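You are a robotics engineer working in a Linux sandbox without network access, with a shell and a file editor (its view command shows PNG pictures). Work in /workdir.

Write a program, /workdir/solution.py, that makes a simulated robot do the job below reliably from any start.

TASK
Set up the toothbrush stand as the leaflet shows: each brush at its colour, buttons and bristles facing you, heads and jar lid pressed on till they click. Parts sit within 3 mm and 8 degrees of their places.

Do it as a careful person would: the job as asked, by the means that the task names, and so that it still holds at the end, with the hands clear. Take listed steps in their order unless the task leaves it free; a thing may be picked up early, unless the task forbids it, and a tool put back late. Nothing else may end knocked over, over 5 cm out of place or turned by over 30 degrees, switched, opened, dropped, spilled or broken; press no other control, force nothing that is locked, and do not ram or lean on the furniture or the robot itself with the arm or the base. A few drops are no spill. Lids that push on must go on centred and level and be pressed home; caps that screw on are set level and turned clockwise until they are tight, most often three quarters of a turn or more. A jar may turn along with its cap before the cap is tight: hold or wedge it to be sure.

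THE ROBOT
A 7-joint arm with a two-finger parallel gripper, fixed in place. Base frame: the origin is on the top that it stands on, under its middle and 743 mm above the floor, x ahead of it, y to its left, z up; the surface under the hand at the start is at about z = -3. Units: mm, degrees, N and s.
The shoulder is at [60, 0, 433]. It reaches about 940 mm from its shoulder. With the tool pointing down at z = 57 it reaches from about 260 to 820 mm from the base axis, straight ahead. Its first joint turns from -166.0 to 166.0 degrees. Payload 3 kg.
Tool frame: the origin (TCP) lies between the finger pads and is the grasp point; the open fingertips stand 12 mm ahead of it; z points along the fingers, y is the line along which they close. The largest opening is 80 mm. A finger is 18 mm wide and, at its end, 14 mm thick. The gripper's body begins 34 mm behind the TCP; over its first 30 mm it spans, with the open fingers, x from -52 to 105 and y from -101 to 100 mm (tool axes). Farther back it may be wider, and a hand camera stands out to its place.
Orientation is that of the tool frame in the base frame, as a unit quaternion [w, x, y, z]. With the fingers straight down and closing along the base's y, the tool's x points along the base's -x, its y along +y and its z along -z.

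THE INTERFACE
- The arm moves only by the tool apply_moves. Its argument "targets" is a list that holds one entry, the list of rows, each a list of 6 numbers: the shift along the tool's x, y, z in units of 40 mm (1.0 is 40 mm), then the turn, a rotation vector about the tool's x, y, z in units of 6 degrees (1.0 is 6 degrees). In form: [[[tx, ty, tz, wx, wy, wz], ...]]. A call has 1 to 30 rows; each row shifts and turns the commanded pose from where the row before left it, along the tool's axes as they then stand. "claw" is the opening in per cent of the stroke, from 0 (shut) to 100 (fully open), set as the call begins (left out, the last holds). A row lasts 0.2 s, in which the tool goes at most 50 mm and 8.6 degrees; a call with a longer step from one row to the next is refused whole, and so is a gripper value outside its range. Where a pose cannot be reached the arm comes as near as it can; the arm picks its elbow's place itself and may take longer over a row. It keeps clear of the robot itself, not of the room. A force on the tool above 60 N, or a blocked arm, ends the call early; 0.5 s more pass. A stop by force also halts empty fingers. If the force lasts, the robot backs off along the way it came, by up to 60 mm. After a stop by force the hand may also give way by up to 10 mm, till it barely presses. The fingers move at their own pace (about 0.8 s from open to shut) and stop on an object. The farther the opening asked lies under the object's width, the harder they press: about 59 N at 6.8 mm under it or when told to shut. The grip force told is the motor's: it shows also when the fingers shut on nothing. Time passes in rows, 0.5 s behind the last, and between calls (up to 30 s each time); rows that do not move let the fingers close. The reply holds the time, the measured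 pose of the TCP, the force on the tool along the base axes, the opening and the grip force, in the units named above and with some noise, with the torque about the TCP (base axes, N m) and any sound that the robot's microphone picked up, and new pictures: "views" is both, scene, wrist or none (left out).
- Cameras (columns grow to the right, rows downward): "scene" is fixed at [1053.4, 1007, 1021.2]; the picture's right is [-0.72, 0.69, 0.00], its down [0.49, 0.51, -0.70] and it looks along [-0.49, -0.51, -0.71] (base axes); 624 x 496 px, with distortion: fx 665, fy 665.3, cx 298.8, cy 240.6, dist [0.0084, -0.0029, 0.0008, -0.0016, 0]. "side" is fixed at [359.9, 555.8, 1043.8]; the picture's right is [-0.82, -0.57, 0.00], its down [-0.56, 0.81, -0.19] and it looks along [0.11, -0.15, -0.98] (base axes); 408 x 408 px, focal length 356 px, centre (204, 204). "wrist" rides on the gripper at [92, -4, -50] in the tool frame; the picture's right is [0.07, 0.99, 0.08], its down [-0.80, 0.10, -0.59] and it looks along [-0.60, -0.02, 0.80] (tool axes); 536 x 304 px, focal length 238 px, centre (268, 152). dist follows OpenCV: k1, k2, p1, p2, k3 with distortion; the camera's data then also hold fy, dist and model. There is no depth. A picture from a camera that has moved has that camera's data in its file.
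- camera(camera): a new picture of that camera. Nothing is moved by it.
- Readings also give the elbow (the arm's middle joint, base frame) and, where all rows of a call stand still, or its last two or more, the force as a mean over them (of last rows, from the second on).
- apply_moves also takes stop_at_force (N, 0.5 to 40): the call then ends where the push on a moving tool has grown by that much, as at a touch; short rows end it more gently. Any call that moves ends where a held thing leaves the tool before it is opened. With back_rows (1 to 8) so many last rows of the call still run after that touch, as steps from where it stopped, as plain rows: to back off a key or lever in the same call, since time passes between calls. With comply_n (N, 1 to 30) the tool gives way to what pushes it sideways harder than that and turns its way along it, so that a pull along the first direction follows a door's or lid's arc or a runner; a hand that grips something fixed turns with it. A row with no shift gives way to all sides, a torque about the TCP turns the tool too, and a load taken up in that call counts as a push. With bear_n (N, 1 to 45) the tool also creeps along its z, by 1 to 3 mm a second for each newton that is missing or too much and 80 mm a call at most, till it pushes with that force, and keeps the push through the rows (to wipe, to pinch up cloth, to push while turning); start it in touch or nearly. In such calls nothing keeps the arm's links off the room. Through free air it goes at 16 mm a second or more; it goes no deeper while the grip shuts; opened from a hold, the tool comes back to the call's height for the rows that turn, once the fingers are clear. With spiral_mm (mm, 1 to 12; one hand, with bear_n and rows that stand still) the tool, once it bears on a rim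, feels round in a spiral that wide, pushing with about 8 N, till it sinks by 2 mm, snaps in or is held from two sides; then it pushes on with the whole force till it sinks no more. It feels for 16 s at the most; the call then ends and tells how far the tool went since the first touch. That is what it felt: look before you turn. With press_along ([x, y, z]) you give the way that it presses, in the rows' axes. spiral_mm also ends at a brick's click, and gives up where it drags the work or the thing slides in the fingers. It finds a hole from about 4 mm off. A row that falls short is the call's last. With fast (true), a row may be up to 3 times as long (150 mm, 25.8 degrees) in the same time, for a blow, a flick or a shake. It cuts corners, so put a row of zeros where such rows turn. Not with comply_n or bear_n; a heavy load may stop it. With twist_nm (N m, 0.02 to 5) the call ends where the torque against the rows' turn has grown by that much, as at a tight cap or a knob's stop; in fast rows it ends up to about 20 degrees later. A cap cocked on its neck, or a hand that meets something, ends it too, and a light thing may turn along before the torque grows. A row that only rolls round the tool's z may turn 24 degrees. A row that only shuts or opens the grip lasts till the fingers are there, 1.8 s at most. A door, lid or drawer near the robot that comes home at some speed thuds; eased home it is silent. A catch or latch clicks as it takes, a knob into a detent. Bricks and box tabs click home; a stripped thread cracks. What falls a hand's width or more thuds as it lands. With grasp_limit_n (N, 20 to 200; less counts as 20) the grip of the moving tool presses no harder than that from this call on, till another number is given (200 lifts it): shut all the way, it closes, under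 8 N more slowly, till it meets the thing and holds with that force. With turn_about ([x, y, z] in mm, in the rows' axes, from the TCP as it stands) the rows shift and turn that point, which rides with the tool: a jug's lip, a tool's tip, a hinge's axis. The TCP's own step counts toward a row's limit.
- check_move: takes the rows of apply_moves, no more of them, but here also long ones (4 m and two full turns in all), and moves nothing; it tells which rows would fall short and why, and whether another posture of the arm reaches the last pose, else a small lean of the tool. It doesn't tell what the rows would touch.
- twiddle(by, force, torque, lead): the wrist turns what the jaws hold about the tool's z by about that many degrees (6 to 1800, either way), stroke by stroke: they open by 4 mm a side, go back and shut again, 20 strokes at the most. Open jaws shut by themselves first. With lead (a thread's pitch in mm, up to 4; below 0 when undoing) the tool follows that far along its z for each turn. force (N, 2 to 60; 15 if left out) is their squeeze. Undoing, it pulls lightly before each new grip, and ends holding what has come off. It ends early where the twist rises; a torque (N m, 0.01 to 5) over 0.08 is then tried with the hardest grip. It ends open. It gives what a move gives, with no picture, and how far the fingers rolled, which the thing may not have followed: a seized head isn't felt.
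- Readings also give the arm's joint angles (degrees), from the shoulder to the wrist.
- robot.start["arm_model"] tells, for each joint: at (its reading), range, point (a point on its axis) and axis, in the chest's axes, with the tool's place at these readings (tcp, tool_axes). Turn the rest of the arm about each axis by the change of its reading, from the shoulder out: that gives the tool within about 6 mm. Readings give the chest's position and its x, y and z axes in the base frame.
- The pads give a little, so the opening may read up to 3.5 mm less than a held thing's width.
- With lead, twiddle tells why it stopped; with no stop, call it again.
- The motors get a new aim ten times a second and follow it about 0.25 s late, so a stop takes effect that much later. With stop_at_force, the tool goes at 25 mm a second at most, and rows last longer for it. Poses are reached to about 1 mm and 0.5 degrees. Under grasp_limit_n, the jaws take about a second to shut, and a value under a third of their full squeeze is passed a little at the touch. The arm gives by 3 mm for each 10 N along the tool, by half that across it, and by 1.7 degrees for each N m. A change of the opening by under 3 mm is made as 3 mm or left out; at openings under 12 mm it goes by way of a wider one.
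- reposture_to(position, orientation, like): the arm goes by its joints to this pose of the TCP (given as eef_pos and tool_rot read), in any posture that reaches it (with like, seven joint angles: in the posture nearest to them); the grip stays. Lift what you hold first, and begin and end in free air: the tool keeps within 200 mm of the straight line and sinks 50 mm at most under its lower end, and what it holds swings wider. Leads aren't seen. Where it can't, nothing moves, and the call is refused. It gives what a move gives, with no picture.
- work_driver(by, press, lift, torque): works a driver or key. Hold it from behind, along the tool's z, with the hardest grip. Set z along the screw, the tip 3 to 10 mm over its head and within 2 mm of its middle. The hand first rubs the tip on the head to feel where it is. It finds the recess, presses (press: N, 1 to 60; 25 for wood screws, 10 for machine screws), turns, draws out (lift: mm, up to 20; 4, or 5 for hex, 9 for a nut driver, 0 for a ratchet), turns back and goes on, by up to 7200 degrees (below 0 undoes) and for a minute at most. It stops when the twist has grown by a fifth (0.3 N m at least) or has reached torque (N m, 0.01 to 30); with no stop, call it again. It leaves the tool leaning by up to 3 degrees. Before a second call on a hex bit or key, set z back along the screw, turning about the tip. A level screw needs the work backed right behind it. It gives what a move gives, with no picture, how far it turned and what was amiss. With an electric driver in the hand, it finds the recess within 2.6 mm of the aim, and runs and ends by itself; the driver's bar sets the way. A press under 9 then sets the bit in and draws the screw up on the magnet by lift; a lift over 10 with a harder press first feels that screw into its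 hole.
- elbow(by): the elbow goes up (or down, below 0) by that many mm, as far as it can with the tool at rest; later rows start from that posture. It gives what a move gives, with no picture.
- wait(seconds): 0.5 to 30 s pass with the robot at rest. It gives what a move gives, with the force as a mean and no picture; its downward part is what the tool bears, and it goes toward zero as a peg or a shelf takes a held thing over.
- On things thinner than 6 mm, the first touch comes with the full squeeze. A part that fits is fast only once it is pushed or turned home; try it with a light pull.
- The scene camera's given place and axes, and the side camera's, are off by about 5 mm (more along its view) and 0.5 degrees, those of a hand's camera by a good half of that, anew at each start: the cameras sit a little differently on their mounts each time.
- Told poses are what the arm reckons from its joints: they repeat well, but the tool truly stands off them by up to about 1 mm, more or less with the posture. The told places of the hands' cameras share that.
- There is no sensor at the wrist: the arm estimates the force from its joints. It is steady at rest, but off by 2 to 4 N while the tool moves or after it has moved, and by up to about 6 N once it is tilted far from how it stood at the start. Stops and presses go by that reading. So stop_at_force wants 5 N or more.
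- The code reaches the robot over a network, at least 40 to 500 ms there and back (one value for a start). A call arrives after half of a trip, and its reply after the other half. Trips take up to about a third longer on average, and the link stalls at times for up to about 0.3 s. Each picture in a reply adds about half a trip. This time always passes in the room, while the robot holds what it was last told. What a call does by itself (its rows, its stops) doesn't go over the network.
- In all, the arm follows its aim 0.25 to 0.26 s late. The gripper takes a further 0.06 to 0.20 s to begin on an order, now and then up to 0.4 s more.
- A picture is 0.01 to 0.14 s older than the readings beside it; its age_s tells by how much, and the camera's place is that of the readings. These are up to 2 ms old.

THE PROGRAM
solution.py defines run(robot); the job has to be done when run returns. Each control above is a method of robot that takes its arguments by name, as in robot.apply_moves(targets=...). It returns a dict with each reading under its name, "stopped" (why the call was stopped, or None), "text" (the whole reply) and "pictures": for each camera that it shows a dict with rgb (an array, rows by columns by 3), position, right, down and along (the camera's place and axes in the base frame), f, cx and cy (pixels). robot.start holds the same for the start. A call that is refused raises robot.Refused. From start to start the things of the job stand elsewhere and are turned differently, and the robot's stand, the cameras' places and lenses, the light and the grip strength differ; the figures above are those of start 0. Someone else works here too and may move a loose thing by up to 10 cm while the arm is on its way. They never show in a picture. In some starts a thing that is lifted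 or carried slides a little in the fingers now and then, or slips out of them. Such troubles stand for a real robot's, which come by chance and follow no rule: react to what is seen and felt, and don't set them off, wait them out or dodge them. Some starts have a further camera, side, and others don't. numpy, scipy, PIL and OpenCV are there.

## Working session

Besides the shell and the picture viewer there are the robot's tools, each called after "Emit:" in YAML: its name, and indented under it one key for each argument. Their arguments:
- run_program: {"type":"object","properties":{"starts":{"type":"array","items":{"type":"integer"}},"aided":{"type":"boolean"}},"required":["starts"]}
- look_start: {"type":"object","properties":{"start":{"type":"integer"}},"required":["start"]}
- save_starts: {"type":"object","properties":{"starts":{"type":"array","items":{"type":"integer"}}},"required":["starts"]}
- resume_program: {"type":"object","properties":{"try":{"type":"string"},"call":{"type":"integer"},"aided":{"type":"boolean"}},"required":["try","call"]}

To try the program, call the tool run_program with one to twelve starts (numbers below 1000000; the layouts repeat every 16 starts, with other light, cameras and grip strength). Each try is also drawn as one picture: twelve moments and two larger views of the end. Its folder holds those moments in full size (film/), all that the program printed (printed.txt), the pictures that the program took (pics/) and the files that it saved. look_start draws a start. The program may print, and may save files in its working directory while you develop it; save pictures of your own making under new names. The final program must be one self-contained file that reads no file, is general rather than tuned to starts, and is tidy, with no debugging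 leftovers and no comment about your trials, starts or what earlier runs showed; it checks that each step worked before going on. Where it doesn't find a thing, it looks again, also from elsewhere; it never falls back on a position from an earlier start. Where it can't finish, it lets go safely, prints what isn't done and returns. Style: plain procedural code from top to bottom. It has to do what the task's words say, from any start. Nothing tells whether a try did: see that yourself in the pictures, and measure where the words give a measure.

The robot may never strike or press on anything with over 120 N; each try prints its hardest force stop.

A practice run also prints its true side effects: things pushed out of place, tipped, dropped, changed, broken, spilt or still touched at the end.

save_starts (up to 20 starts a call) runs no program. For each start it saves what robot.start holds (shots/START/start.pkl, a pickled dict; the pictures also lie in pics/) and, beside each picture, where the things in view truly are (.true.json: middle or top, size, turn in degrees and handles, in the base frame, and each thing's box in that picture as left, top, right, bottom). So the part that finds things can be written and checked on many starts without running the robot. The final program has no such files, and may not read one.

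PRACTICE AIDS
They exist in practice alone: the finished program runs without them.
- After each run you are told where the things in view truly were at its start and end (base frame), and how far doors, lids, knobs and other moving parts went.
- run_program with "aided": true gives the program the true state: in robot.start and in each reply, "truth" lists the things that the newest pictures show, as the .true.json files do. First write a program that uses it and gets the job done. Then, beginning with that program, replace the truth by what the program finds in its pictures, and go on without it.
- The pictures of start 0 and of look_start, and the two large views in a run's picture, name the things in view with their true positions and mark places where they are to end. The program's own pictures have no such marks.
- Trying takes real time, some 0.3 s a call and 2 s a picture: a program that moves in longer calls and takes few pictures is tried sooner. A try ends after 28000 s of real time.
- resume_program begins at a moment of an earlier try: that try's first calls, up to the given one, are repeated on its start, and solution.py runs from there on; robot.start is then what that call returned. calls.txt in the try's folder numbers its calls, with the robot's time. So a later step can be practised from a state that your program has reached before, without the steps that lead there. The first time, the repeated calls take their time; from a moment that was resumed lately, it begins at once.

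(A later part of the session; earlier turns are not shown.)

```bash
cd /workdir && ls && wc -l src/* && cat mk.sh lg.sh && cat src/10_shapes.py src/20_arm.py
```

```text
__pycache__
dev
lg.sh
mk.sh
pics
runs
shots
solution.py
src
start0
tr.py
v
  276 src/10_shapes.py
  229 src/20_arm.py
  246 src/30_vision.py
  264 src/35_find.py
  291 src/40_survey.py
  180 src/45_plan.py
  245 src/50_handling.py
   72 src/60_main.py
 1803 total
#!/bin/sh
cd /workdir; cat src/[1-9]*.py $1 $2 > solution.py; python -m py_compile solution.py && wc -l solution.py
#!/bin/sh
# usage: lg.sh run 'from-regex' 'to-regex' [width]
awk "/$2/{f=1} f{print} f&&/$3/{exit}" /workdir/runs/$1/log.txt | sed 's/ apply / /; s/stop_at_force/saf/; s/grasp_limit_n/gl/; s/views=wrist/pic/; s/: the force on the tool.*//; s/  */ /g' | cut -c1-${4:-150}
"""Sets up the family toothbrush stand in the leaflet's order.

The hand camera surveys the table and is calibrated from those pictures. Every part is found
by its colour, measured by fitting its outline, gripped in a way that clears its neighbours,
measured again in the fingers, set down by feel and checked in a last picture.
Units are mm, degrees and N. A pose is a 4 x 4 matrix.
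"""
from itertools import combinations, product

import cv2
import numpy as np
from scipy.ndimage import maximum_filter
from scipy.optimize import least_squares, linear_sum_assignment
from scipy.spatial import KDTree
from scipy.spatial.transform import Rotation

STRAIGHTEST_ELBOW = 36.0    # the arm is not stretched beyond this angle of its middle joint
ARM_RADIUS = 85.0           # round the forearm and the wrist
FOUND, SURE = 0.45, 0.68    # the trust from which a part counts as found, and from which the search ends
TABLE_REACH = 560.0         # parts are looked for this far round the stand
MAP_REACH, MAP_CELL = 1200.0, 4.0    # of the maps, which look down on the room round the robot
LEAST_PLAY = 8.0            # the fingers open at least this much wider than a part
TRAVEL_ROOM = 25.0          # kept free round the hand and its load on the way
CLEAR_HEIGHT = 240.0        # with the tool this far above the table, the fingers are clear of all parts
STANDING_TILT = 20.0        # a part that leans more than this counts as fallen
ANY_SIDE, FOUR_SIDES = tuple(range(0, 360, 10)), (0, 90, 180, 270)
MOST_TRIES, MOST_TROUBLES = 9, 14    # so many tries at one part, or setbacks in all, before giving up


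class Trouble(Exception):
    """A step did not work."""


# ---------------------------------------------------------------- poses

def frame(position=(0, 0, 0), yaw=0.0, pitch=0.0, roll=0.0):
    pose = np.eye(4)
    pose[:3, :3] = Rotation.from_euler("ZYX", [yaw, pitch, roll], degrees=True).as_matrix()
    pose[:3, 3] = position
    return pose


def tool_frame(position, side, lean=0.0):
    """Fingers down, the camera towards the bearing `side`; a positive lean raises the camera."""
    return frame(position, side, -lean, 180)


def carry(pose, points):
    return np.asarray(points, float) @ pose[:3, :3].T + pose[:3, 3]


def carry_all(poses, points):
    return points @ poses[:, :3, :3].transpose(0, 2, 1) + poses[:, None, :3, 3]


def inverse(pose):
    return np.linalg.inv(pose)


def shifted(pose, by):
    moved = pose.copy()
    moved[:3, 3] += by
    return moved


def raised(pose, by):
    return shifted(pose, (0, 0, by))


def turn_of(pose):
    return Rotation.from_matrix(pose[:3, :3]).as_rotvec(degrees=True)


def small_move(step):
    """The pose of a shift and a rotation vector."""
    pose = np.eye(4)
    pose[:3, :3] = Rotation.from_rotvec(step[3:6], degrees=True).as_matrix()
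    pose[:3, 3] = step[:3]
    return pose


def unit(vectors):
    return vectors / (np.linalg.norm(vectors, axis=-1, keepdims=True) + 1e-12)


def wrap(angle):
    return (angle + 180) % 360 - 180


def bearing(vector):
    return np.degrees(np.arctan2(vector[..., 1], vector[..., 0]))


def yaw_of(pose):
    return bearing(pose[:3, 0])


def tilt_of(pose):
    return np.degrees(np.arccos(np.clip(pose[2, 2], -1, 1)))


# ---------------------------------------------------------------- shapes

def solid(levels, x=0.0, y=0.0, hole=False, rims=(0, -1), paint="own"):
    """A stack of rounded rectangles, each (z, corner radius[, half core x, half core y]).

    `rims` are the levels that show as edges. A hole is cut from the solids listed before it.
    """
    levels = np.array([list(level) + [0] * (4 - len(level)) for level in levels], float)
    return {"levels": levels, "at": np.array([x, y], float), "hole": hole, "rims": rims, "paint": paint}


def block(z0, z1, half_x, half_y, corner=0.2, **more):
    section = (corner, half_x - corner, half_y - corner)
    return solid([(z0, *section), (z1, *section)], **more)


def rod(z0, z1, radius, **more):
    return solid([(z0, radius), (z1, radius)], **more)


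# The parts at their nominal size, each standing on its origin with its front towards -y.
BRUSH_COLOURS = ("red", "yellow", "green", "blue")
PLATE_TOP, RING_TOP, PIN_TOP, PIN_X, PIN_Y, RING_Y = 16.3, 26.7, 38.0, 112.0, 35.7, -31.7
RINGS = {"cup": (-91.9, 26.0), "tube": (-24.0, 15.5), "timer": (30.8, 13.5), "jar": (91.8, 22.2)}
RAIL_TOP, HOLES_X, HOLE_Y, TAG_Y = 15.1, (-87.0, -29.0, 29.0, 87.0), 2.9, -17.9
HANDLE_TOP, SHAFT_TOP, JAR_TOP, LID_PLUG = 120.6, 137.4, 40.1, 5.4
BOARD_TOP, COLLAR_TOP, COLLAR_RADIUS = 9.8, 21.0, 18.0
SHAPES = {
    "stand": [block(0, PLATE_TOP, 134.6, 69.8, 15.7)]
    + [ring for x, radius in RINGS.values() for ring in (
        rod(PLATE_TOP, RING_TOP, radius + 2.4, x=x, y=RING_Y),
        rod(PLATE_TOP, RING_TOP, radius, x=x, y=RING_Y, hole=True))]
    + [rod(PLATE_TOP, PIN_TOP, 3.8, x=x, y=PIN_Y, paint=None) for x in (-PIN_X, PIN_X)],
    "rail": [block(0, RAIL_TOP, 122.5, 24.1, 8.1)]
    + [rod(0, RAIL_TOP, 4.4, x=x, hole=True, rims=(-1,), paint=None) for x in (-PIN_X, PIN_X)]
    + [rod(0, RAIL_TOP, 13.75, x=x, y=HOLE_Y, hole=True, rims=(-1,), paint=None) for x in HOLES_X]
    + [block(RAIL_TOP - 1, RAIL_TOP + 0.2, 13.5, 4.3, x=x, y=TAG_Y, rims=(-1,), paint=None) for x in HOLES_X],
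    "handle": [solid([(0, 13.0), (40, 12.9), (80, 12.9), (95, 12.7), (110, 11.5), (HANDLE_TOP, 8.7)]),
               rod(HANDLE_TOP, SHAFT_TOP, 2.1, rims=(-1,), paint=None)],
    "head": [solid([(0, 6.2), (12, 6.3), (25, 5.7), (40, 3.5), (52, 2.8)], rims=(0,)),
             block(51, 72.8, 5.0, 2.25, 1.5, rims=(-1,)),
             block(54, 71.2, 4.15, 4.2, 1.0, y=-6.45, paint="white")],
    "cup": [solid([(0, 24.4), (72.1, 27.85)]),
            solid([(4, 21.4), (72.1, 24.9)], hole=True, rims=(-1,), paint="inside")],
    "tube": [rod(0, 18.7, 14.5, paint=None),
             solid([(18.7, 13.6, 0), (60, 8.9, 7.4), (101, 1.35, 19.3)], rims=(-1,)),
             block(101, 107.5, 21.3, 1.1, rims=(-1,), paint="white")],
    "timer": [rod(0, 10.2, 12.45), rod(10.2, 59.3, 11.85, rims=(), paint=None), rod(59.3, 68.8, 12.45)],
    "jar": [rod(0, JAR_TOP, 21.2), rod(4, JAR_TOP, 17.6, hole=True, rims=(-1,), paint=None)],
    "lid": [rod(0, LID_PLUG, 17.5, rims=(), paint=None),
            solid([(LID_PLUG, 21.15), (13.5, 21.15), (15.1, 19.8)], rims=(0, 1, 2))],
}
BUTTON = [block(43.5, 87, 4.5, 0.6, y=-12.9)]
LEAFLET_WIDTH, LEAFLET_HEIGHT = 420.0, 270.0
FINGERTIP_EDGES = (((9, 44.3, 9.9), (0, 0, 1)), ((9, 48.9, 4.5), (0, 1, 0)))    # tool frame: point, outward
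ROBOT_MOUNT = [block(0, 102, 192, 203, x=-40), rod(100, 900, 48, x=-150, y=150), rod(100, 480, 95, x=50)]


def resized(shape, factor):
    return [dict(s, levels=s["levels"] * factor, at=s["at"] * factor) for s in shape]


def finger_shapes(gap):
    """The fingers in the tool frame."""
    return [piece for side in (-1, 1) for piece in (
        block(-10, 12, 9, 7, y=side * (gap / 2 + 7)),
        block(-22, -10, 10, 9, y=side * (gap / 2 + 11)),
        block(-36, -22, 11, 12, y=side * (gap / 2 + 15)))]


def hand_shape(camera):
    """The gripper's body, the box on its back, the wrist, and the camera on its strut."""
    x, y, z = camera
    return [solid([(-165, 20, 14, 82), (-100, 20, 12, 83), (-34, 8, 13, 93)]),
            block(-98, -42, 16, 22, x=-36), rod(-300, -125, 50),
            block(z - 32, z + 14, 22, 20, 4, x=x + 5, y=y / 2), block(-115, z - 8, 35, 9, x=55)]


def section_at(piece, z):
    levels = piece["levels"]
    return [np.interp(z, levels[:, 0], levels[:, k]) for k in (1, 2, 3)]


def distance_to(shape, points):
    """Signed distance of points, given in the shape's own frame."""
    z = points[..., 2]
    nearest = np.full(z.shape, 1e3)
    for piece in shape:
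        radius, half_x, half_y = section_at(piece, z)
        a = np.abs(points[..., 0] - piece["at"][0]) - half_x
        b = np.abs(points[..., 1] - piece["at"][1]) - half_y
        beside = np.hypot(np.maximum(a, 0), np.maximum(b, 0)) + np.minimum(np.maximum(a, b), 0) - radius
        below = piece["levels"][0, 0] - z
        if piece["hole"]:
            nearest = np.maximum(nearest, -np.maximum(beside, below))
        else:
            beyond = np.maximum(below, z - piece["levels"][-1, 0])
            outside = np.hypot(np.maximum(beside, 0), np.maximum(beyond, 0))
            nearest = np.minimum(nearest, outside + np.minimum(np.maximum(beside, beyond), 0))
    return nearest


def loop_of(piece, z, spacing):
    """Points round one section of a solid, and their outward directions."""
    radius, half_x, half_y = section_at(piece, z)
    count = 4 * int(np.ceil(radius * np.pi / 2 / spacing))
    angle = (np.arange(count) + 0.5) * 2 * np.pi / count
    outward = [np.column_stack([np.cos(angle), np.sin(angle)])]
    core = [np.sign(outward[0]) * (half_x, half_y)]
    for normal in np.array([(0, 1), (0, -1), (1, 0), (-1, 0)]):
        count = int(round(2 * (half_x if normal[1] else half_y) / spacing))
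        along = (2 * np.arange(count) + 1.0) / max(count, 1) - 1
        core.append((normal + np.outer(along, normal[::-1])) * (half_x, half_y))
        outward.append(np.tile(normal, (count, 1)))
    outward = np.vstack(outward)
    points = np.vstack(core) + radius * outward + piece["at"]
    return np.insert(points, 2, z, axis=1), np.insert(outward, 2, 0, axis=1)


def surface_of(shape, spacing):
    """Points all over a shape, with their normals and paints."""
    points, normals, paints = [], [], []
    for piece in shape:
        z0, z1 = piece["levels"][[0, -1], 0]
        for z in np.linspace(z0, z1, int((z1 - z0) / spacing) + 2):
            loop, outward = loop_of(piece, z, spacing)
            points.append(loop)
            normals.append(-outward if piece["hole"] else outward)
        for z, up in () if piece["hole"] else ((z0, -1), (z1, 1)):
            radius, *core = section_at(piece, z)
            x, y = (np.linspace(-radius - half, radius + half, int(2 * (radius + half) / spacing) + 3)[1:-1]
                    for half in core)
            face = np.stack(np.meshgrid(x + piece["at"][0], y + piece["at"][1], z), -1).reshape(-1, 3)
            points.append(face[distance_to([piece], face) < 0.01])
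            normals.append(np.tile((0, 0, up), (len(points[-1]), 1)))
        paints += [piece["paint"]] * (sum(map(len, points)) - len(paints))
    points, normals = np.vstack(points), np.vstack(normals)
    bare = (np.abs(distance_to(shape, points - 0.02 * normals)) < 0.1) \
        & (distance_to(shape, points + 0.1 * normals) > 0) & (distance_to(shape, points - 0.5 * normals) < 0.3)
    return points[bare], normals[bare], np.array(paints, object)[bare]


def outline_of(shape, eye, spacing):
    """Points on a shape's rims and on its contour as seen from `eye`, with the edges' directions."""
    points, directions = [], []
    for piece in shape:
        for rim in piece["rims"]:
            loop, outward = loop_of(piece, piece["levels"][rim, 0], spacing)
            points.append(loop)
            directions.append(np.cross((0, 0, 1), outward))
        z0, z1 = piece["levels"][[0, -1], 0]
        z = np.arange(z0 + spacing / 2, z1 - spacing / 4, spacing)
        radius, half_x, half_y = section_at(piece, z)
        grows = (np.array(section_at(piece, z + 0.1)) - (radius, half_x, half_y)) / 0.1
        for side in (1, -1):
            corner = np.zeros((len(z), 2))
            for _ in range(2):
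                to_eye = eye[:2] - piece["at"] - corner
                cosine = (radius + grows[0] * (eye[2] - z)) / np.linalg.norm(to_eye, axis=1)
                angle = np.radians(bearing(to_eye)) + side * np.arccos(np.clip(cosine, -1, 1))
                outward = np.column_stack([np.cos(angle), np.sin(angle)])
                corner = np.sign(outward) * np.column_stack([half_x, half_y])
            real = np.abs(cosine) < 1
            points.append(np.column_stack([piece["at"] + corner + radius[:, None] * outward, z])[real])
            slope = np.sign(outward) * grows[1:].T + grows[0][:, None] * outward
            directions.append(np.insert(slope, 2, 1, axis=1)[real])
    return np.vstack(points), np.vstack(directions)


def new_thing(name, shape, pose=None, kind=None, colour=None, spacing=3.5):
    """Anything in the room. Its pose is None while it is not known."""
    cloud = surface_of(shape, spacing)[0]
    low, high = cloud.min(axis=0), cloud.max(axis=0)
    return {"name": name, "kind": kind, "colour": colour, "shape": shape, "pose": pose, "cloud": cloud,
            "low": low, "high": high, "middle": np.array([0, 0, high[2] / 2]) if kind else (low + high) / 2}


# ---------------------------------------------------------------- reach and clearance

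def arm_chain(job, angles):
    """For rows of joint angles: the tool's poses, and each joint's point and axis."""
    model = job["robot"].start["arm_model"]
    turn = np.tile(np.eye(3), (len(angles), 1, 1))
    shift = np.tile(np.array(job["robot"].start["chest position"], float), (len(angles), 1))
    points, axes = [], []
    for joint, (point, axis) in enumerate(zip(np.array(model["point"]), unit(np.array(model["axis"])))):
        points.append(turn @ point + shift)
        axes.append(turn @ axis)
        change = np.outer(angles[:, joint] - model["at"][joint], axis)
        turn = turn @ Rotation.from_rotvec(change, degrees=True).as_matrix()
        shift = points[-1] - turn @ point
    tools = np.tile(np.eye(4), (len(angles), 1, 1))
    tools[:, :3, :3] = turn @ job["first_tool"][:3, :3]
    tools[:, :3, 3] = turn @ np.array(model["tcp"]) + shift
    return tools, np.stack(points, 1), np.stack(axes, 1)


def swing_and_side(tool):
    """A tool's orientation as its swing away from straight down, and the camera's bearing before it."""
    axis = np.cross((0, 0, -1), tool[:3, 2])
    swing = unit(axis) * np.arctan2(np.linalg.norm(axis), -tool[2, 2])
    return swing, bearing(Rotation.from_rotvec(-swing).apply(tool[:3, 0]))


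def postures(job, tools):
    """Elbow-up joint angles for tool poses, and the degrees left to the nearest joint's end (-99: out of reach)."""
    tools = np.array(tools)
    low, high = np.array(job["robot"].start["arm_model"]["range"]).T
    angles = np.tile([0.0, 20, 0, 120, 0, 40, 0], (len(tools), 1))
    angles[:, 0] = bearing(tools[:, :3, 3] - 210 * tools[:, :3, 2] - job["shoulder"])
    middle = (low[6] + high[6]) / 2
    angles[:, 6] = middle + wrap(angles[:, 0] + 180 - [swing_and_side(t)[1] for t in tools] - middle)
    for step in range(24):
        now, points, axes = arm_chain(job, angles)
        turn = Rotation.from_matrix(tools[:, :3, :3] @ now[:, :3, :3].transpose(0, 2, 1)).as_rotvec()
        miss = np.hstack([(tools[:, :3, 3] - now[:, :3, 3]) / 300, turn])
        effect = np.concatenate([np.cross(axes, now[:, None, :3, 3] - points) / 300, axes], 2)
        relax = -np.radians(angles) * (0, 0, 0.5, 0, 0.25, 0, 0) * (step < 18)
        wanted = miss - np.einsum("nj,njk->nk", relax, effect)
        gram = effect.transpose(0, 2, 1) @ effect + 0.002 * np.eye(6)
        change = np.degrees(relax + (effect @ np.linalg.solve(gram, wanted[..., None]))[..., 0])
        angles += change / np.maximum(1, np.abs(change).max(axis=1, keepdims=True) / 20)
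        angles[:, 3] = np.maximum(angles[:, 3], STRAIGHTEST_ELBOW - 5)
    # Where the middle joint is folded or the last is at its end, the arm helps out a little by swinging its elbow.
    low[3], high[3] = STRAIGHTEST_ELBOW, high[3] + 5
    spare = np.minimum(angles - low, high - angles)
    spare[:, 6] = 7 + spare[:, 6] / 2
    return angles, np.where(np.linalg.norm(miss, axis=1) < 0.004, spare.min(axis=1), -99)


def obstacles(job, without=()):
    """Points on everything that stands in the room."""
    skipped = [thing["name"] for thing in without] + [job["held"]["name"] if job["held"] else None]
    return np.vstack([carry(thing["pose"], thing["cloud"]) for name, thing in job["things"].items()
                      if thing["pose"] is not None and name not in skipped])


def room_round(shape, pose, cloud, enough=TRAVEL_ROOM):
    """The distance between a shape and the nearest point of a cloud, told up to `enough`."""
    local = (cloud - pose[:3, 3]) @ pose[:3, :3]
    least = enough
    for piece in shape:
        if not piece["hole"]:
            levels = piece["levels"]
            near = local[(local[:, 2] < levels[-1, 0] + least) & (local[:, 2] > levels[0, 0] - least)]
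            half = (levels[:, 1:2] + levels[:, 2:]).max(axis=0) + max(least, 0)
            near = near[(np.abs(near[:, 0] - piece["at"][0]) < half[0]) & (np.abs(near[:, 1] - piece["at"][1]) < half[1])]
            least = distance_to([piece], near).min(initial=least)
    return least


def cells(points):
    """The rows and columns of points in the maps."""
    index = np.clip((points[..., :2] + MAP_REACH) / MAP_CELL + 0.5, 0, 2 * MAP_REACH / MAP_CELL).astype(int)
    return index[..., 1], index[..., 0]


def disc(radius):
    return cv2.getStructuringElement(cv2.MORPH_ELLIPSE, (2 * round(radius / MAP_CELL) + 1,) * 2)


def above_floor(job, points):
    return points[..., 2] - job["floor"][cells(points)]


def arm_room(job, angles, cloud):
    """The free room round the forearm and the wrist, for rows of joint angles."""
    points = arm_chain(job, angles)[1]
    spine = points[:, None, 3] + np.linspace(0, 1, 7)[:, None] * (points[:, None, 4] - points[:, None, 3])
    distance = KDTree(cloud).query(spine, distance_upper_bound=150)[0]
    return np.minimum(distance, above_floor(job, spine)).min(axis=1) - ARM_RADIUS


# ---------------------------------------------------------------- moving

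def note(job, reply):
    """Keeps the newest readings."""
    w, x, y, z = reply["tool_rot"]
    job["tool"] = frame(reply["eef_pos"])
    job["tool"][:3, :3] = Rotation.from_quat([x, y, z, w]).as_matrix()
    job["reply"] = reply
    job["gap"] = reply["finger_gap"]
    job["clicks"] += any(sound in reply["text"].partition("heard")[2] for sound in ("click", "snap"))
    if job["held"]:
        job["held"]["pose"] = job["tool"] @ job["grip"]
    return reply


def send(job, rows, **options):
    reply = note(job, job["robot"].apply_moves(targets=[np.array(rows, float).tolist()], **options))
    if job["held"] and (job["gap"] < job["least_gap"] or reply["grip_force"] < 0.6):
        part, job["held"] = job["held"], None
        part["pose"] = None
        part["last_place"] = job["busy_at"] = np.r_[job["tool"][:2, 3], job["table"] + 20]
        raise Trouble(f"the {part['name']} slipped out of the fingers")
    return reply


def stand_still(job, rows=1, **options):
    return send(job, np.zeros((rows, 6)), **options)


def follow(job, path, **options):
    """Moves the tool through poses, a row for each. Tells whether it went all the way."""
    steps = inverse(np.array([job["tool"], *path[:-1]])) @ path
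    rows = [np.r_[step[:3, 3] / 40, turn_of(step) / 6] for step in steps]
    for first in range(0, len(rows), 30):
        if send(job, rows[first:first + 30], **options)["stopped"]:
            return False
    return True


def between(start, end, twist, places, shares):
    """Tool poses at some places, each turned by its share of the way from one pose to another."""
    (swing0, side), (swing1, _) = swing_and_side(start), swing_and_side(end)
    level = Rotation.from_euler("ZX", [(side + share * twist, 180) for share in shares], degrees=True)
    poses = np.tile(np.eye(4), (len(shares), 1, 1))
    poses[:, :3, :3] = (Rotation.from_rotvec(swing0 + np.outer(shares, swing1 - swing0)) * level).as_matrix()
    poses[:, :3, 3] = places
    return poses


def rows_to_turn(start, end, twist):
    return (abs(twist) + np.degrees(np.linalg.norm(swing_and_side(end)[0] - swing_and_side(start)[0]))) / 8.3


def go_straight(job, goal, step=45.0, **options):
    """A straight move that begins and ends gently, in rows of at most `step`. Tells whether it went all the way."""
    start = job["tool"]
    shift, twist = (goal - start)[:3, 3], wrap(swing_and_side(goal)[1] - swing_and_side(start)[1])
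    count = int(np.ceil(max(np.linalg.norm(shift) / step, rows_to_turn(start, goal, twist), 0.1)))
    shares = np.minimum((np.arange(count + 1) + 0.5) / count, 1)
    return follow(job, between(start, goal, twist, start[:3, 3] + np.outer(shares, shift), shares), **options)


def risk_of(job, path):
    """The length of a path, counted more where a load is high, near loose parts or near the table's edge."""
    lengths = np.linalg.norm(np.diff(path[:, :3, 3], axis=0, prepend=job["tool"][None, :3, 3]), axis=1) + 3
    if not job["held"]:
        return lengths.sum()
    load = carry_all(path @ job["grip"], job["held"]["middle"][None])[:, 0]
    risk = 1 + (load[:, 2] - job["table"]) / 50 + 6 * np.maximum(1 - job["inland"][cells(load)] / 120, 0)
    for part in job["parts"]:
        if not part["placed"] and part is not job["held"] and part["pose"] is not None:
            risk += part["high"][2] / 40 * np.exp(-((load - part["pose"][:3, 3])[:, :2] ** 2).sum(axis=1) / 70 ** 2)
    return lengths @ risk


def low_path(job, goal, twist, body, skylines, bows, timing):
    """A path along a curve, just high enough for the `body` points, and slow near its ends."""
    start = job["tool"]
    t = (1 - np.cos(np.linspace(0, np.pi, 70))) / 2
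    places = start[:3, 3] + np.column_stack([t, 3 * t * (1 - t) ** 2, 3 * t ** 2 * (1 - t)]) @ [(goal - start)[:3, 3], *bows]
    shares = np.interp(t, timing, (0, 1))
    points = carry_all(between(start, goal, twist, places, shares).astype(np.float32), body)
    swept = np.r_[0, np.linalg.norm(np.diff(points[:, ::40, :2], axis=0), axis=2).max(axis=1).cumsum()]
    zone = np.digitize(np.minimum(swept, swept[-1] - swept), (30, 90))
    lift = (skylines[(zone[:, None], *cells(points))] - points[..., 2]).max(axis=1) + TRAVEL_ROOM
    places[:, 2] += (lift - np.maximum(np.abs(swept[:, None] - swept) - 20, 0)).max(axis=1, initial=0)
    places, shares = np.vstack([start[:3, 3], places, goal[:3, 3]]), np.r_[0, shares, 1]
    rows = np.linalg.norm(np.diff(places, axis=0), axis=1) / np.r_[20, np.take((12, 25, 40), zone[1:]), 20]
    rows = np.r_[0, np.maximum(rows, np.diff(shares) * rows_to_turn(start, goal, twist) + 1e-6).cumsum()]
    even = np.linspace(0, rows[-1], int(rows[-1]) + 2)[1:]
    places = np.column_stack([np.interp(even, rows, column) for column in places.T])
    return between(start, goal, twist, places, np.interp(even, rows, shares))


def route(job, goal, gap):
    """A low, clear path to a pose that turns the way that the wrist allows."""
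    start, cloud, dice = job["tool"], obstacles(job), np.random.default_rng(0)
    outward = [bearing(t[:3, 3] - 210 * t[:3, 2] - job["shoulder"]) for t in (start, goal)]
    roughly = wrap(outward[1] - outward[0]) - (postures(job, [goal])[0][0, 6] - job["reply"]["joint angles"][6])
    twist = roughly + wrap(swing_and_side(goal)[1] - swing_and_side(start)[1] - roughly)
    skyline = job["floor"].copy()
    np.maximum.at(skyline, cells(cloud), cloud[:, 2])
    skylines = np.array([cv2.dilate(skyline, disc(room)) for room in (5, 12, TRAVEL_ROOM)])
    body = [job["hand"]["cloud"]] + [surface_of(finger_shapes(opening), 9)[0] for opening in {job["gap"], gap}]
    body = np.vstack(body + [carry(job["grip"], job["held"]["cloud"][::5])] if job["held"] else body, dtype=np.float32)
    for arch in (0, 60, 120, 200, 300):
        timings = ((0, 1), (0, 0.5), (0.5, 1), (0.25, 0.75)) * (14 if job["held"] else 2)
        bows = dice.normal((0, 0, arch), (100, 100, 0), (len(timings), 2, 3))
        bows[:4, :, :2] = 0
        paths = [low_path(job, goal, twist, body, skylines, *way) for way in zip(bows, timings)]
        for path in sorted(paths, key=lambda path: risk_of(job, path)):
            angles, spare = postures(job, [start, *path])
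            room = arm_room(job, angles, cloud)
            if spare.min() > min(0, *spare[[0, -1]] - 2) and room.min() > min(-5, *room[[0, -1]] - 5):
                return path
    raise Trouble("there is no clear way for the arm")


def travel(job, goal, gap=None):
    """Goes to a pose round all that is known, setting the fingers' opening on the way. Tells whether it got there."""
    options = {} if gap is None else {"claw": gap / 0.8}
    if abs(job["reply"]["joint angles"][2]) > 25:
        note(job, job["robot"].elbow(by=100))
    for _ in range(3):
        follow(job, route(job, goal, gap or job["gap"]), **options)
        if "force" in (job["reply"]["stopped"] or ""):
            raise Trouble("the arm met something on its way")
        miss = inverse(job["tool"]) @ goal
        if np.linalg.norm(miss[:3, 3]) < 4 and np.linalg.norm(turn_of(miss)) < 2.5:
            return True
    return False
```

```bash
cd /workdir && cat src/45_plan.py src/60_main.py
```

```text
# ---------------------------------------------------------------- choosing a move

# For each kind: the points (x, z) to grip it at, best first, the camera's sides, the hardest squeeze,
# and how deep it goes into its seat.
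GRIPS = {
    "rail": ([(x, 16.5) for x in (0, 12, -12, 26, -26, 42, -42, 58, -58, 75, -75)], (0, 180), 200, PIN_TOP - PLATE_TOP),
    "handle": ([(0, 107), (0, 112)], ANY_SIDE, 200, RAIL_TOP),
    "head": ([(0, 57), (0, 64), (0, 72)], FOUR_SIDES, 200, SHAFT_TOP - HANDLE_TOP),
    "cup": ([(0, 58), (0, 65), (0, 72)], ANY_SIDE, 20, RING_TOP - PLATE_TOP),
    "tube": ([(0, 94)], FOUR_SIDES, 20, RING_TOP - PLATE_TOP),
    "timer": ([(0, 58), (0, 69)], ANY_SIDE, 25, RING_TOP - PLATE_TOP),
    "jar": ([(0, 28), (0, 34), (0, 40)], ANY_SIDE, 30, RING_TOP - PLATE_TOP),
    "lid": ([(0, 19.5)], ANY_SIDE, 200, LID_PLUG),
}
# For each kind when it has fallen: the levels to grip it at, and how far short of its axis the tool may stay.
FALLEN_GRIPS = {
    "rail": ((7.5,), (15,)), "handle": ((70, 88, 52, 104), (3, 9)), "head": ((60, 66, 52), (10, 12, 13.5)),
    "cup": ((48, 60), (4, 10)), "tube": ((55, 70, 85), (7, 12)), "timer": ((60, 45), (4, 9)),
    "jar": ((28, 20), (4, 10)), "lid": ((9.5,), (4, 10)),
}
LEAFLET_STEPS = (("rail",), ("handle",), ("head",), ("cup", "tube"), ("timer", "jar"), ("lid",))
NO_MOVE = (0.0, None, None)


def between_pads(part, hold):
    """Where a part begins and ends along the closing line; `hold` is the tool's pose in the part's frame."""
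    x, y, z = carry(inverse(hold), part["cloud"]).T
    y = y[(np.abs(x) < 9) & (z > -10) & (z < 12)]
    return np.array([y.min(), y.max()] if len(y) else [0, 0])


def width_in(part, hold):
    return np.ptp(between_pads(part, hold))


def centred(part, hold):
    return hold @ frame((0, between_pads(part, hold).mean(), 0))


def holds_of(job, part):
    """Groups of holds for a part as it stands or lies, each with its worth from 0 to 1."""
    if standing(part):
        points, sides = GRIPS[part["kind"]][:2]
        for lean, (rank, (x, z)) in product((0, 10, -10, 20, -20, 28, -28, 35, -35, 42, 50), enumerate(points)):
            yield (1 - abs(lean) / 80) * 0.94 ** rank, [tool_frame((x, 0, z * job["size"]), side, lean) for side in sides]
    else:
        sides = bearing(part["pose"][2]) + np.arange(0, 360, 15)
        turns = np.array([tool_frame((0, 0, 0), side, lean) for side in sides for lean in np.arange(-135, 136, 7.5)])
        upward = part["pose"][2] @ turns
        turns = turns[(upward[:, 2] < -0.35) & (np.abs(upward[:, 1]) < 0.52)]
        for rank, (z, short) in enumerate(product(*FALLEN_GRIPS[part["kind"]])):
            yield 0.9 ** rank, frame((0, 0, z * job["size"])) @ turns @ frame((0, 0, -short))


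def ease_of(job, part, poses, holds):
    """How well the arm can hold a part, from 0 (not at all) to 1: a row for each pose, a column for each hold."""
    poses, widths = np.array(poses), np.array([width_in(part, hold) + LEAST_PLAY for hold in holds])
    tools = (poses[:, None] @ holds).reshape(-1, 4, 4)
    likeness = np.column_stack([(tools * (50, 50, 50, 0.5)).reshape(-1, 16), np.tile(widths / 4, len(poses))])
    _, firsts, same = np.unique(np.int32(np.floor(likeness + 0.3)), axis=0, return_index=True, return_inverse=True)
    tools, poses, widths = tools[firsts], poses[firsts // len(holds)], widths[firsts % len(holds)]
    corners = np.array(list(product((-9, 9), (-14, -1, 1, 14), (12,))))
    corners = corners + np.sign(corners) * (0, 0.5, 0) * widths[:, None, None]
    fingers, body = (above_floor(job, carry_all(tools, points)).min(axis=1) for points in (corners, job["hand"]["cloud"][::3]))
    ease = np.maximum(1 - 1.7 * np.abs(tools[:, 2, 1]), 0) * (3 - tools[:, 2, 2]) / 4 * (fingers > 0.5) * (body > 2)
    cloud, chosen = obstacles(job, [part]), ease > 0
    if chosen.any():
        angles, spare = postures(job, tools[chosen])
        spare = np.minimum(spare, postures(job, frame((0, 0, 45)) @ tools[chosen])[1])
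        ease[chosen] *= np.clip((spare - 2) / 8, 0, 1) * np.clip(arm_room(job, angles, cloud) / 15 + 0.7, 0, 1)
        ease[chosen] *= np.clip(angles[:, 5] / 25, tools[chosen, 2, 2] ** 2, 1)    # a straight wrist leans poorly
    cloud = cloud[KDTree(poses[:, :3, 3]).query(cloud, distance_upper_bound=350)[0] < 350]
    for n in np.flatnonzero(ease):
        ease[n] *= max(room_round(finger_shapes(widths[n]), tools[n], cloud, min(fingers[n], 6)) - 0.5, 0) / 5.5
        ease[n] *= max(room_round(job["hand"]["shape"], tools[n], cloud, min(body[n], 12)) - 2, 0) / 10
    eyes = (tools @ job["mount"])[:, :3, 3] + (0, 0, 25)
    ease *= 1 - 0.6 * hidden(others(job, part), eyes, poses[:, :3, 3] + (0, 0, GRIPS[part["kind"]][3] + 8))
    return ease[same.ravel()].reshape(-1, len(holds))


def best_move(job, part, goals):
    """The hold that suits both a part's present pose and one of some goals: its ease, the hold and the goal."""
    dice, best = np.random.default_rng(part["tries"]), NO_MOVE
    for worth, holds in holds_of(job, part) if len(goals) else ():
        holds = np.array([centred(part, hold) for hold in holds
                          if worth > best[0] and room_round(job["hand"]["shape"], hold, part["cloud"], 2) > 1.5])
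        if len(holds):
            start = worth * ease_of(job, part, [part["pose"]], holds)[0]
            start *= dice.uniform(0.6 if part["tries"] > 1 else 1, 1, len(holds))
            chosen = [n for n in np.argsort(-start, kind="stable")[:40] if start[n] > best[0]]
            if chosen:
                score = start[chosen] * ease_of(job, part, goals, holds[chosen])
                goal, n = np.unravel_index(score.argmax(), score.shape)
                best = most_trusted([best, (score.max(), holds[chosen[n]], goals[goal])])
    return best


def seat_move(job, part):
    goals = [seat_of(job, part) @ frame(yaw=turn) for turn in free_turns(part)]
    return best_move(job, part, goals) if standing(part) else NO_MOVE


def free_spots(job, part, shunned):
    """Some bare, level places for a part, away from the `shunned` places; the handiest first."""
    spots = job["spots"]
    room = KDTree(obstacles(job, [part])[:, :2]).query(spots[:, :2])[0]
    cost = np.linalg.norm(spots - middle_of(part), axis=1) - 4 * np.minimum(room, 110)
    cost -= 3 * np.minimum(job["inland"][cells(spots)], 120)
    chosen = []
    for n in np.argsort(cost):
        if room[n] > 50 and all(np.linalg.norm(spots[n] - place) > 150 for place in shunned) \
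                and all(np.linalg.norm(spots[n] - place) > 70 for place in chosen):
            chosen.append(spots[n])
    return chosen[:12]


def aside_move(job, part, shunned=()):
    """A move that stands a part on a free spot for a better grip or out of the way, or else lays it there."""
    spots, cloud = free_spots(job, part, shunned), obstacles(job, [part])
    lying = [frame(pitch=90) @ frame(-part["middle"], spin - bearing(part["pose"][2])) for spin in range(0, 360, 30)]

    def suits(goal):
        points = carry(goal, part["cloud"][::7])
        return above_floor(job, points).min() > -2 and job["inland"][cells(points)].min() > 10 \
            and room_round(part["shape"], goal, cloud) > 20 \
            and (len(shunned) or not standing(part) or seat_move(job, dict(part, pose=goal))[0] > 0)

    for ways, step in (([np.eye(4)], 70 if standing(part) else 30), ([] if standing(part) else lying, 60)):
        for first in range(0, len(spots), 3):
            goals = [frame(spot, yaw) @ raised(way, -carry(way, part["cloud"])[:, 2].min())
                     for spot, yaw, way in product(spots[first:first + 3], range(0, 340, step), ways)]
            move = best_move(job, part, [goal for goal in goals if suits(goal)])
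            if move[0]:
                return move
    return NO_MOVE


def left_of_step(job):
    """The parts still to be fitted in the first step that is not done."""
    for kinds in LEAFLET_STEPS:
        left = [part for part in job["parts"] if part["kind"] in kinds and not part["placed"]]
        if left:
            return left
    return []


def next_part(job):
    """The part of this step that is easiest to fit now and does not bar the way for a last one."""
    left = left_of_step(job)

    def merit(part):
        ease, pose = seat_move(job, part)[0], part["pose"]
        part["pose"] = seat_of(job, part)
        after = [seat_move(job, other)[0] for other in left if other is not part and len(left) == 2]
        part["pose"] = pose
        return (ease + 1e-4) * (min(after, default=1) + 0.01) * 0.5 ** part["tries"]

    stand = job["things"]["stand"]
    in_the_way = [part for part in left if not standing(part) and part["tries"] < 4
                  and room_round(stand["shape"], stand["pose"], middle_of(part)[None], 100) < 100]
    return max(in_the_way or left, key=merit) if len(left) > 1 else left[0]


def plan(job, part):
    """The next move towards fitting a part: what is moved, the hold, the goal, and whether that is the seat."""
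    ease, hold, goal = seat_move(job, part)
    if ease:
        return part, hold, goal, True
    seat = seat_of(job, part)
    seat_is_free = seat_move(job, dict(part, pose=seat))[0] > 0
    place = middle_of(part) if seat_is_free else seat[:3, 3]
    near = sorted((np.hypot(*(middle_of(other) - place)[:2]), other["name"]) for other in job["parts"]
                  if other is not part and not other["placed"])
    for mover in [part] * int(seat_is_free) + [job["things"][name] for distance, name in near if distance < 150]:
        ease, hold, goal = aside_move(job, mover, [] if mover is part else [place])
        if ease:
            return mover, hold, goal, False
    raise Trouble(f"there is no room to grip the {part['name']}")


# ---------------------------------------------------------------- the job

def make_move(job):
    """Fits the next part, or moves something so that it can be fitted."""
    for part in job["parts"]:
        if part["pose"] is None:
            part["tries"] += 2
            find_again(job, part)
    part = next_part(job)
    part["tries"] += 1
    job["busy_at"] = middle_of(part)
    view = size_up(job, part)[0]
    mover, hold, goal, seated = plan(job, part)
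    job["busy_at"] = middle_of(mover)
    pick_up(job, mover, hold, view if mover is part else size_up(job, mover)[0])
    job["busy_at"] = goal[:3, 3]
    if seated:
        put_in(job, part, yaw_of(goal) - yaw_of(seat_of(job, part)))
        part["placed"] = True
        check_fit(job, part)
    else:
        put_down(job, goal)
        take_stock(job, goal[:3, 3])


def back_off(job):
    """Puts a held part back where it was taken, sets down whatever else is in the fingers, and lifts the hand."""
    reply = stand_still(job, 3)
    if job["held"]:
        go_straight(job, raised(job["tool"], 15), 5)
        put_down(job, job["held"]["taken_from"])
    elif reply["grip_force"] > 1 and job["gap"] > 2:
        go_straight(job, raised(job["tool"], job["table"] - job["tool"][2, 3]), 2, stop_at_force=6)
        stand_still(job, 3, claw=min(job["gap"] + 14, 80) / 0.8)
    go_straight(job, raised(job["tool"], max(job["table"] + CLEAR_HEIGHT - job["tool"][2, 3], 15)), 15)


def work(job):
    """Makes moves till a last look shows the job done. After a setback it looks at what happened and goes on."""
    troubles, upset = 0, False
    while troubles < MOST_TROUBLES and all(part["placed"] or part["tries"] < MOST_TRIES for part in job["parts"]):
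        try:
            if upset:
                back_off(job)
                take_stock(job, job["busy_at"])
                upset = False
            job["busy_at"] = middle_of(job["things"]["stand"]) + (0, 0, 50)
            if left_of_step(job):
                make_move(job)
            else:
                take_stock(job, job["busy_at"])
                if not left_of_step(job):
                    return
        except (Trouble, job["robot"].Refused) as trouble:
            print("Setback:", trouble)
            troubles, upset = troubles + 1, True


def run(robot):
    job = new_job(robot)
    try:
        survey(job)
        work(job)
        back_off(job)
    except (Trouble, robot.Refused) as trouble:
        print("Stopped:", trouble)
        job["held"] = None
        back_off(job)
    left = [part["name"] for part in job["parts"] or new_parts(job) if not part["placed"]]
    print("Not fitted: " + ", ".join(left) if left else "The stand is set up.")
```

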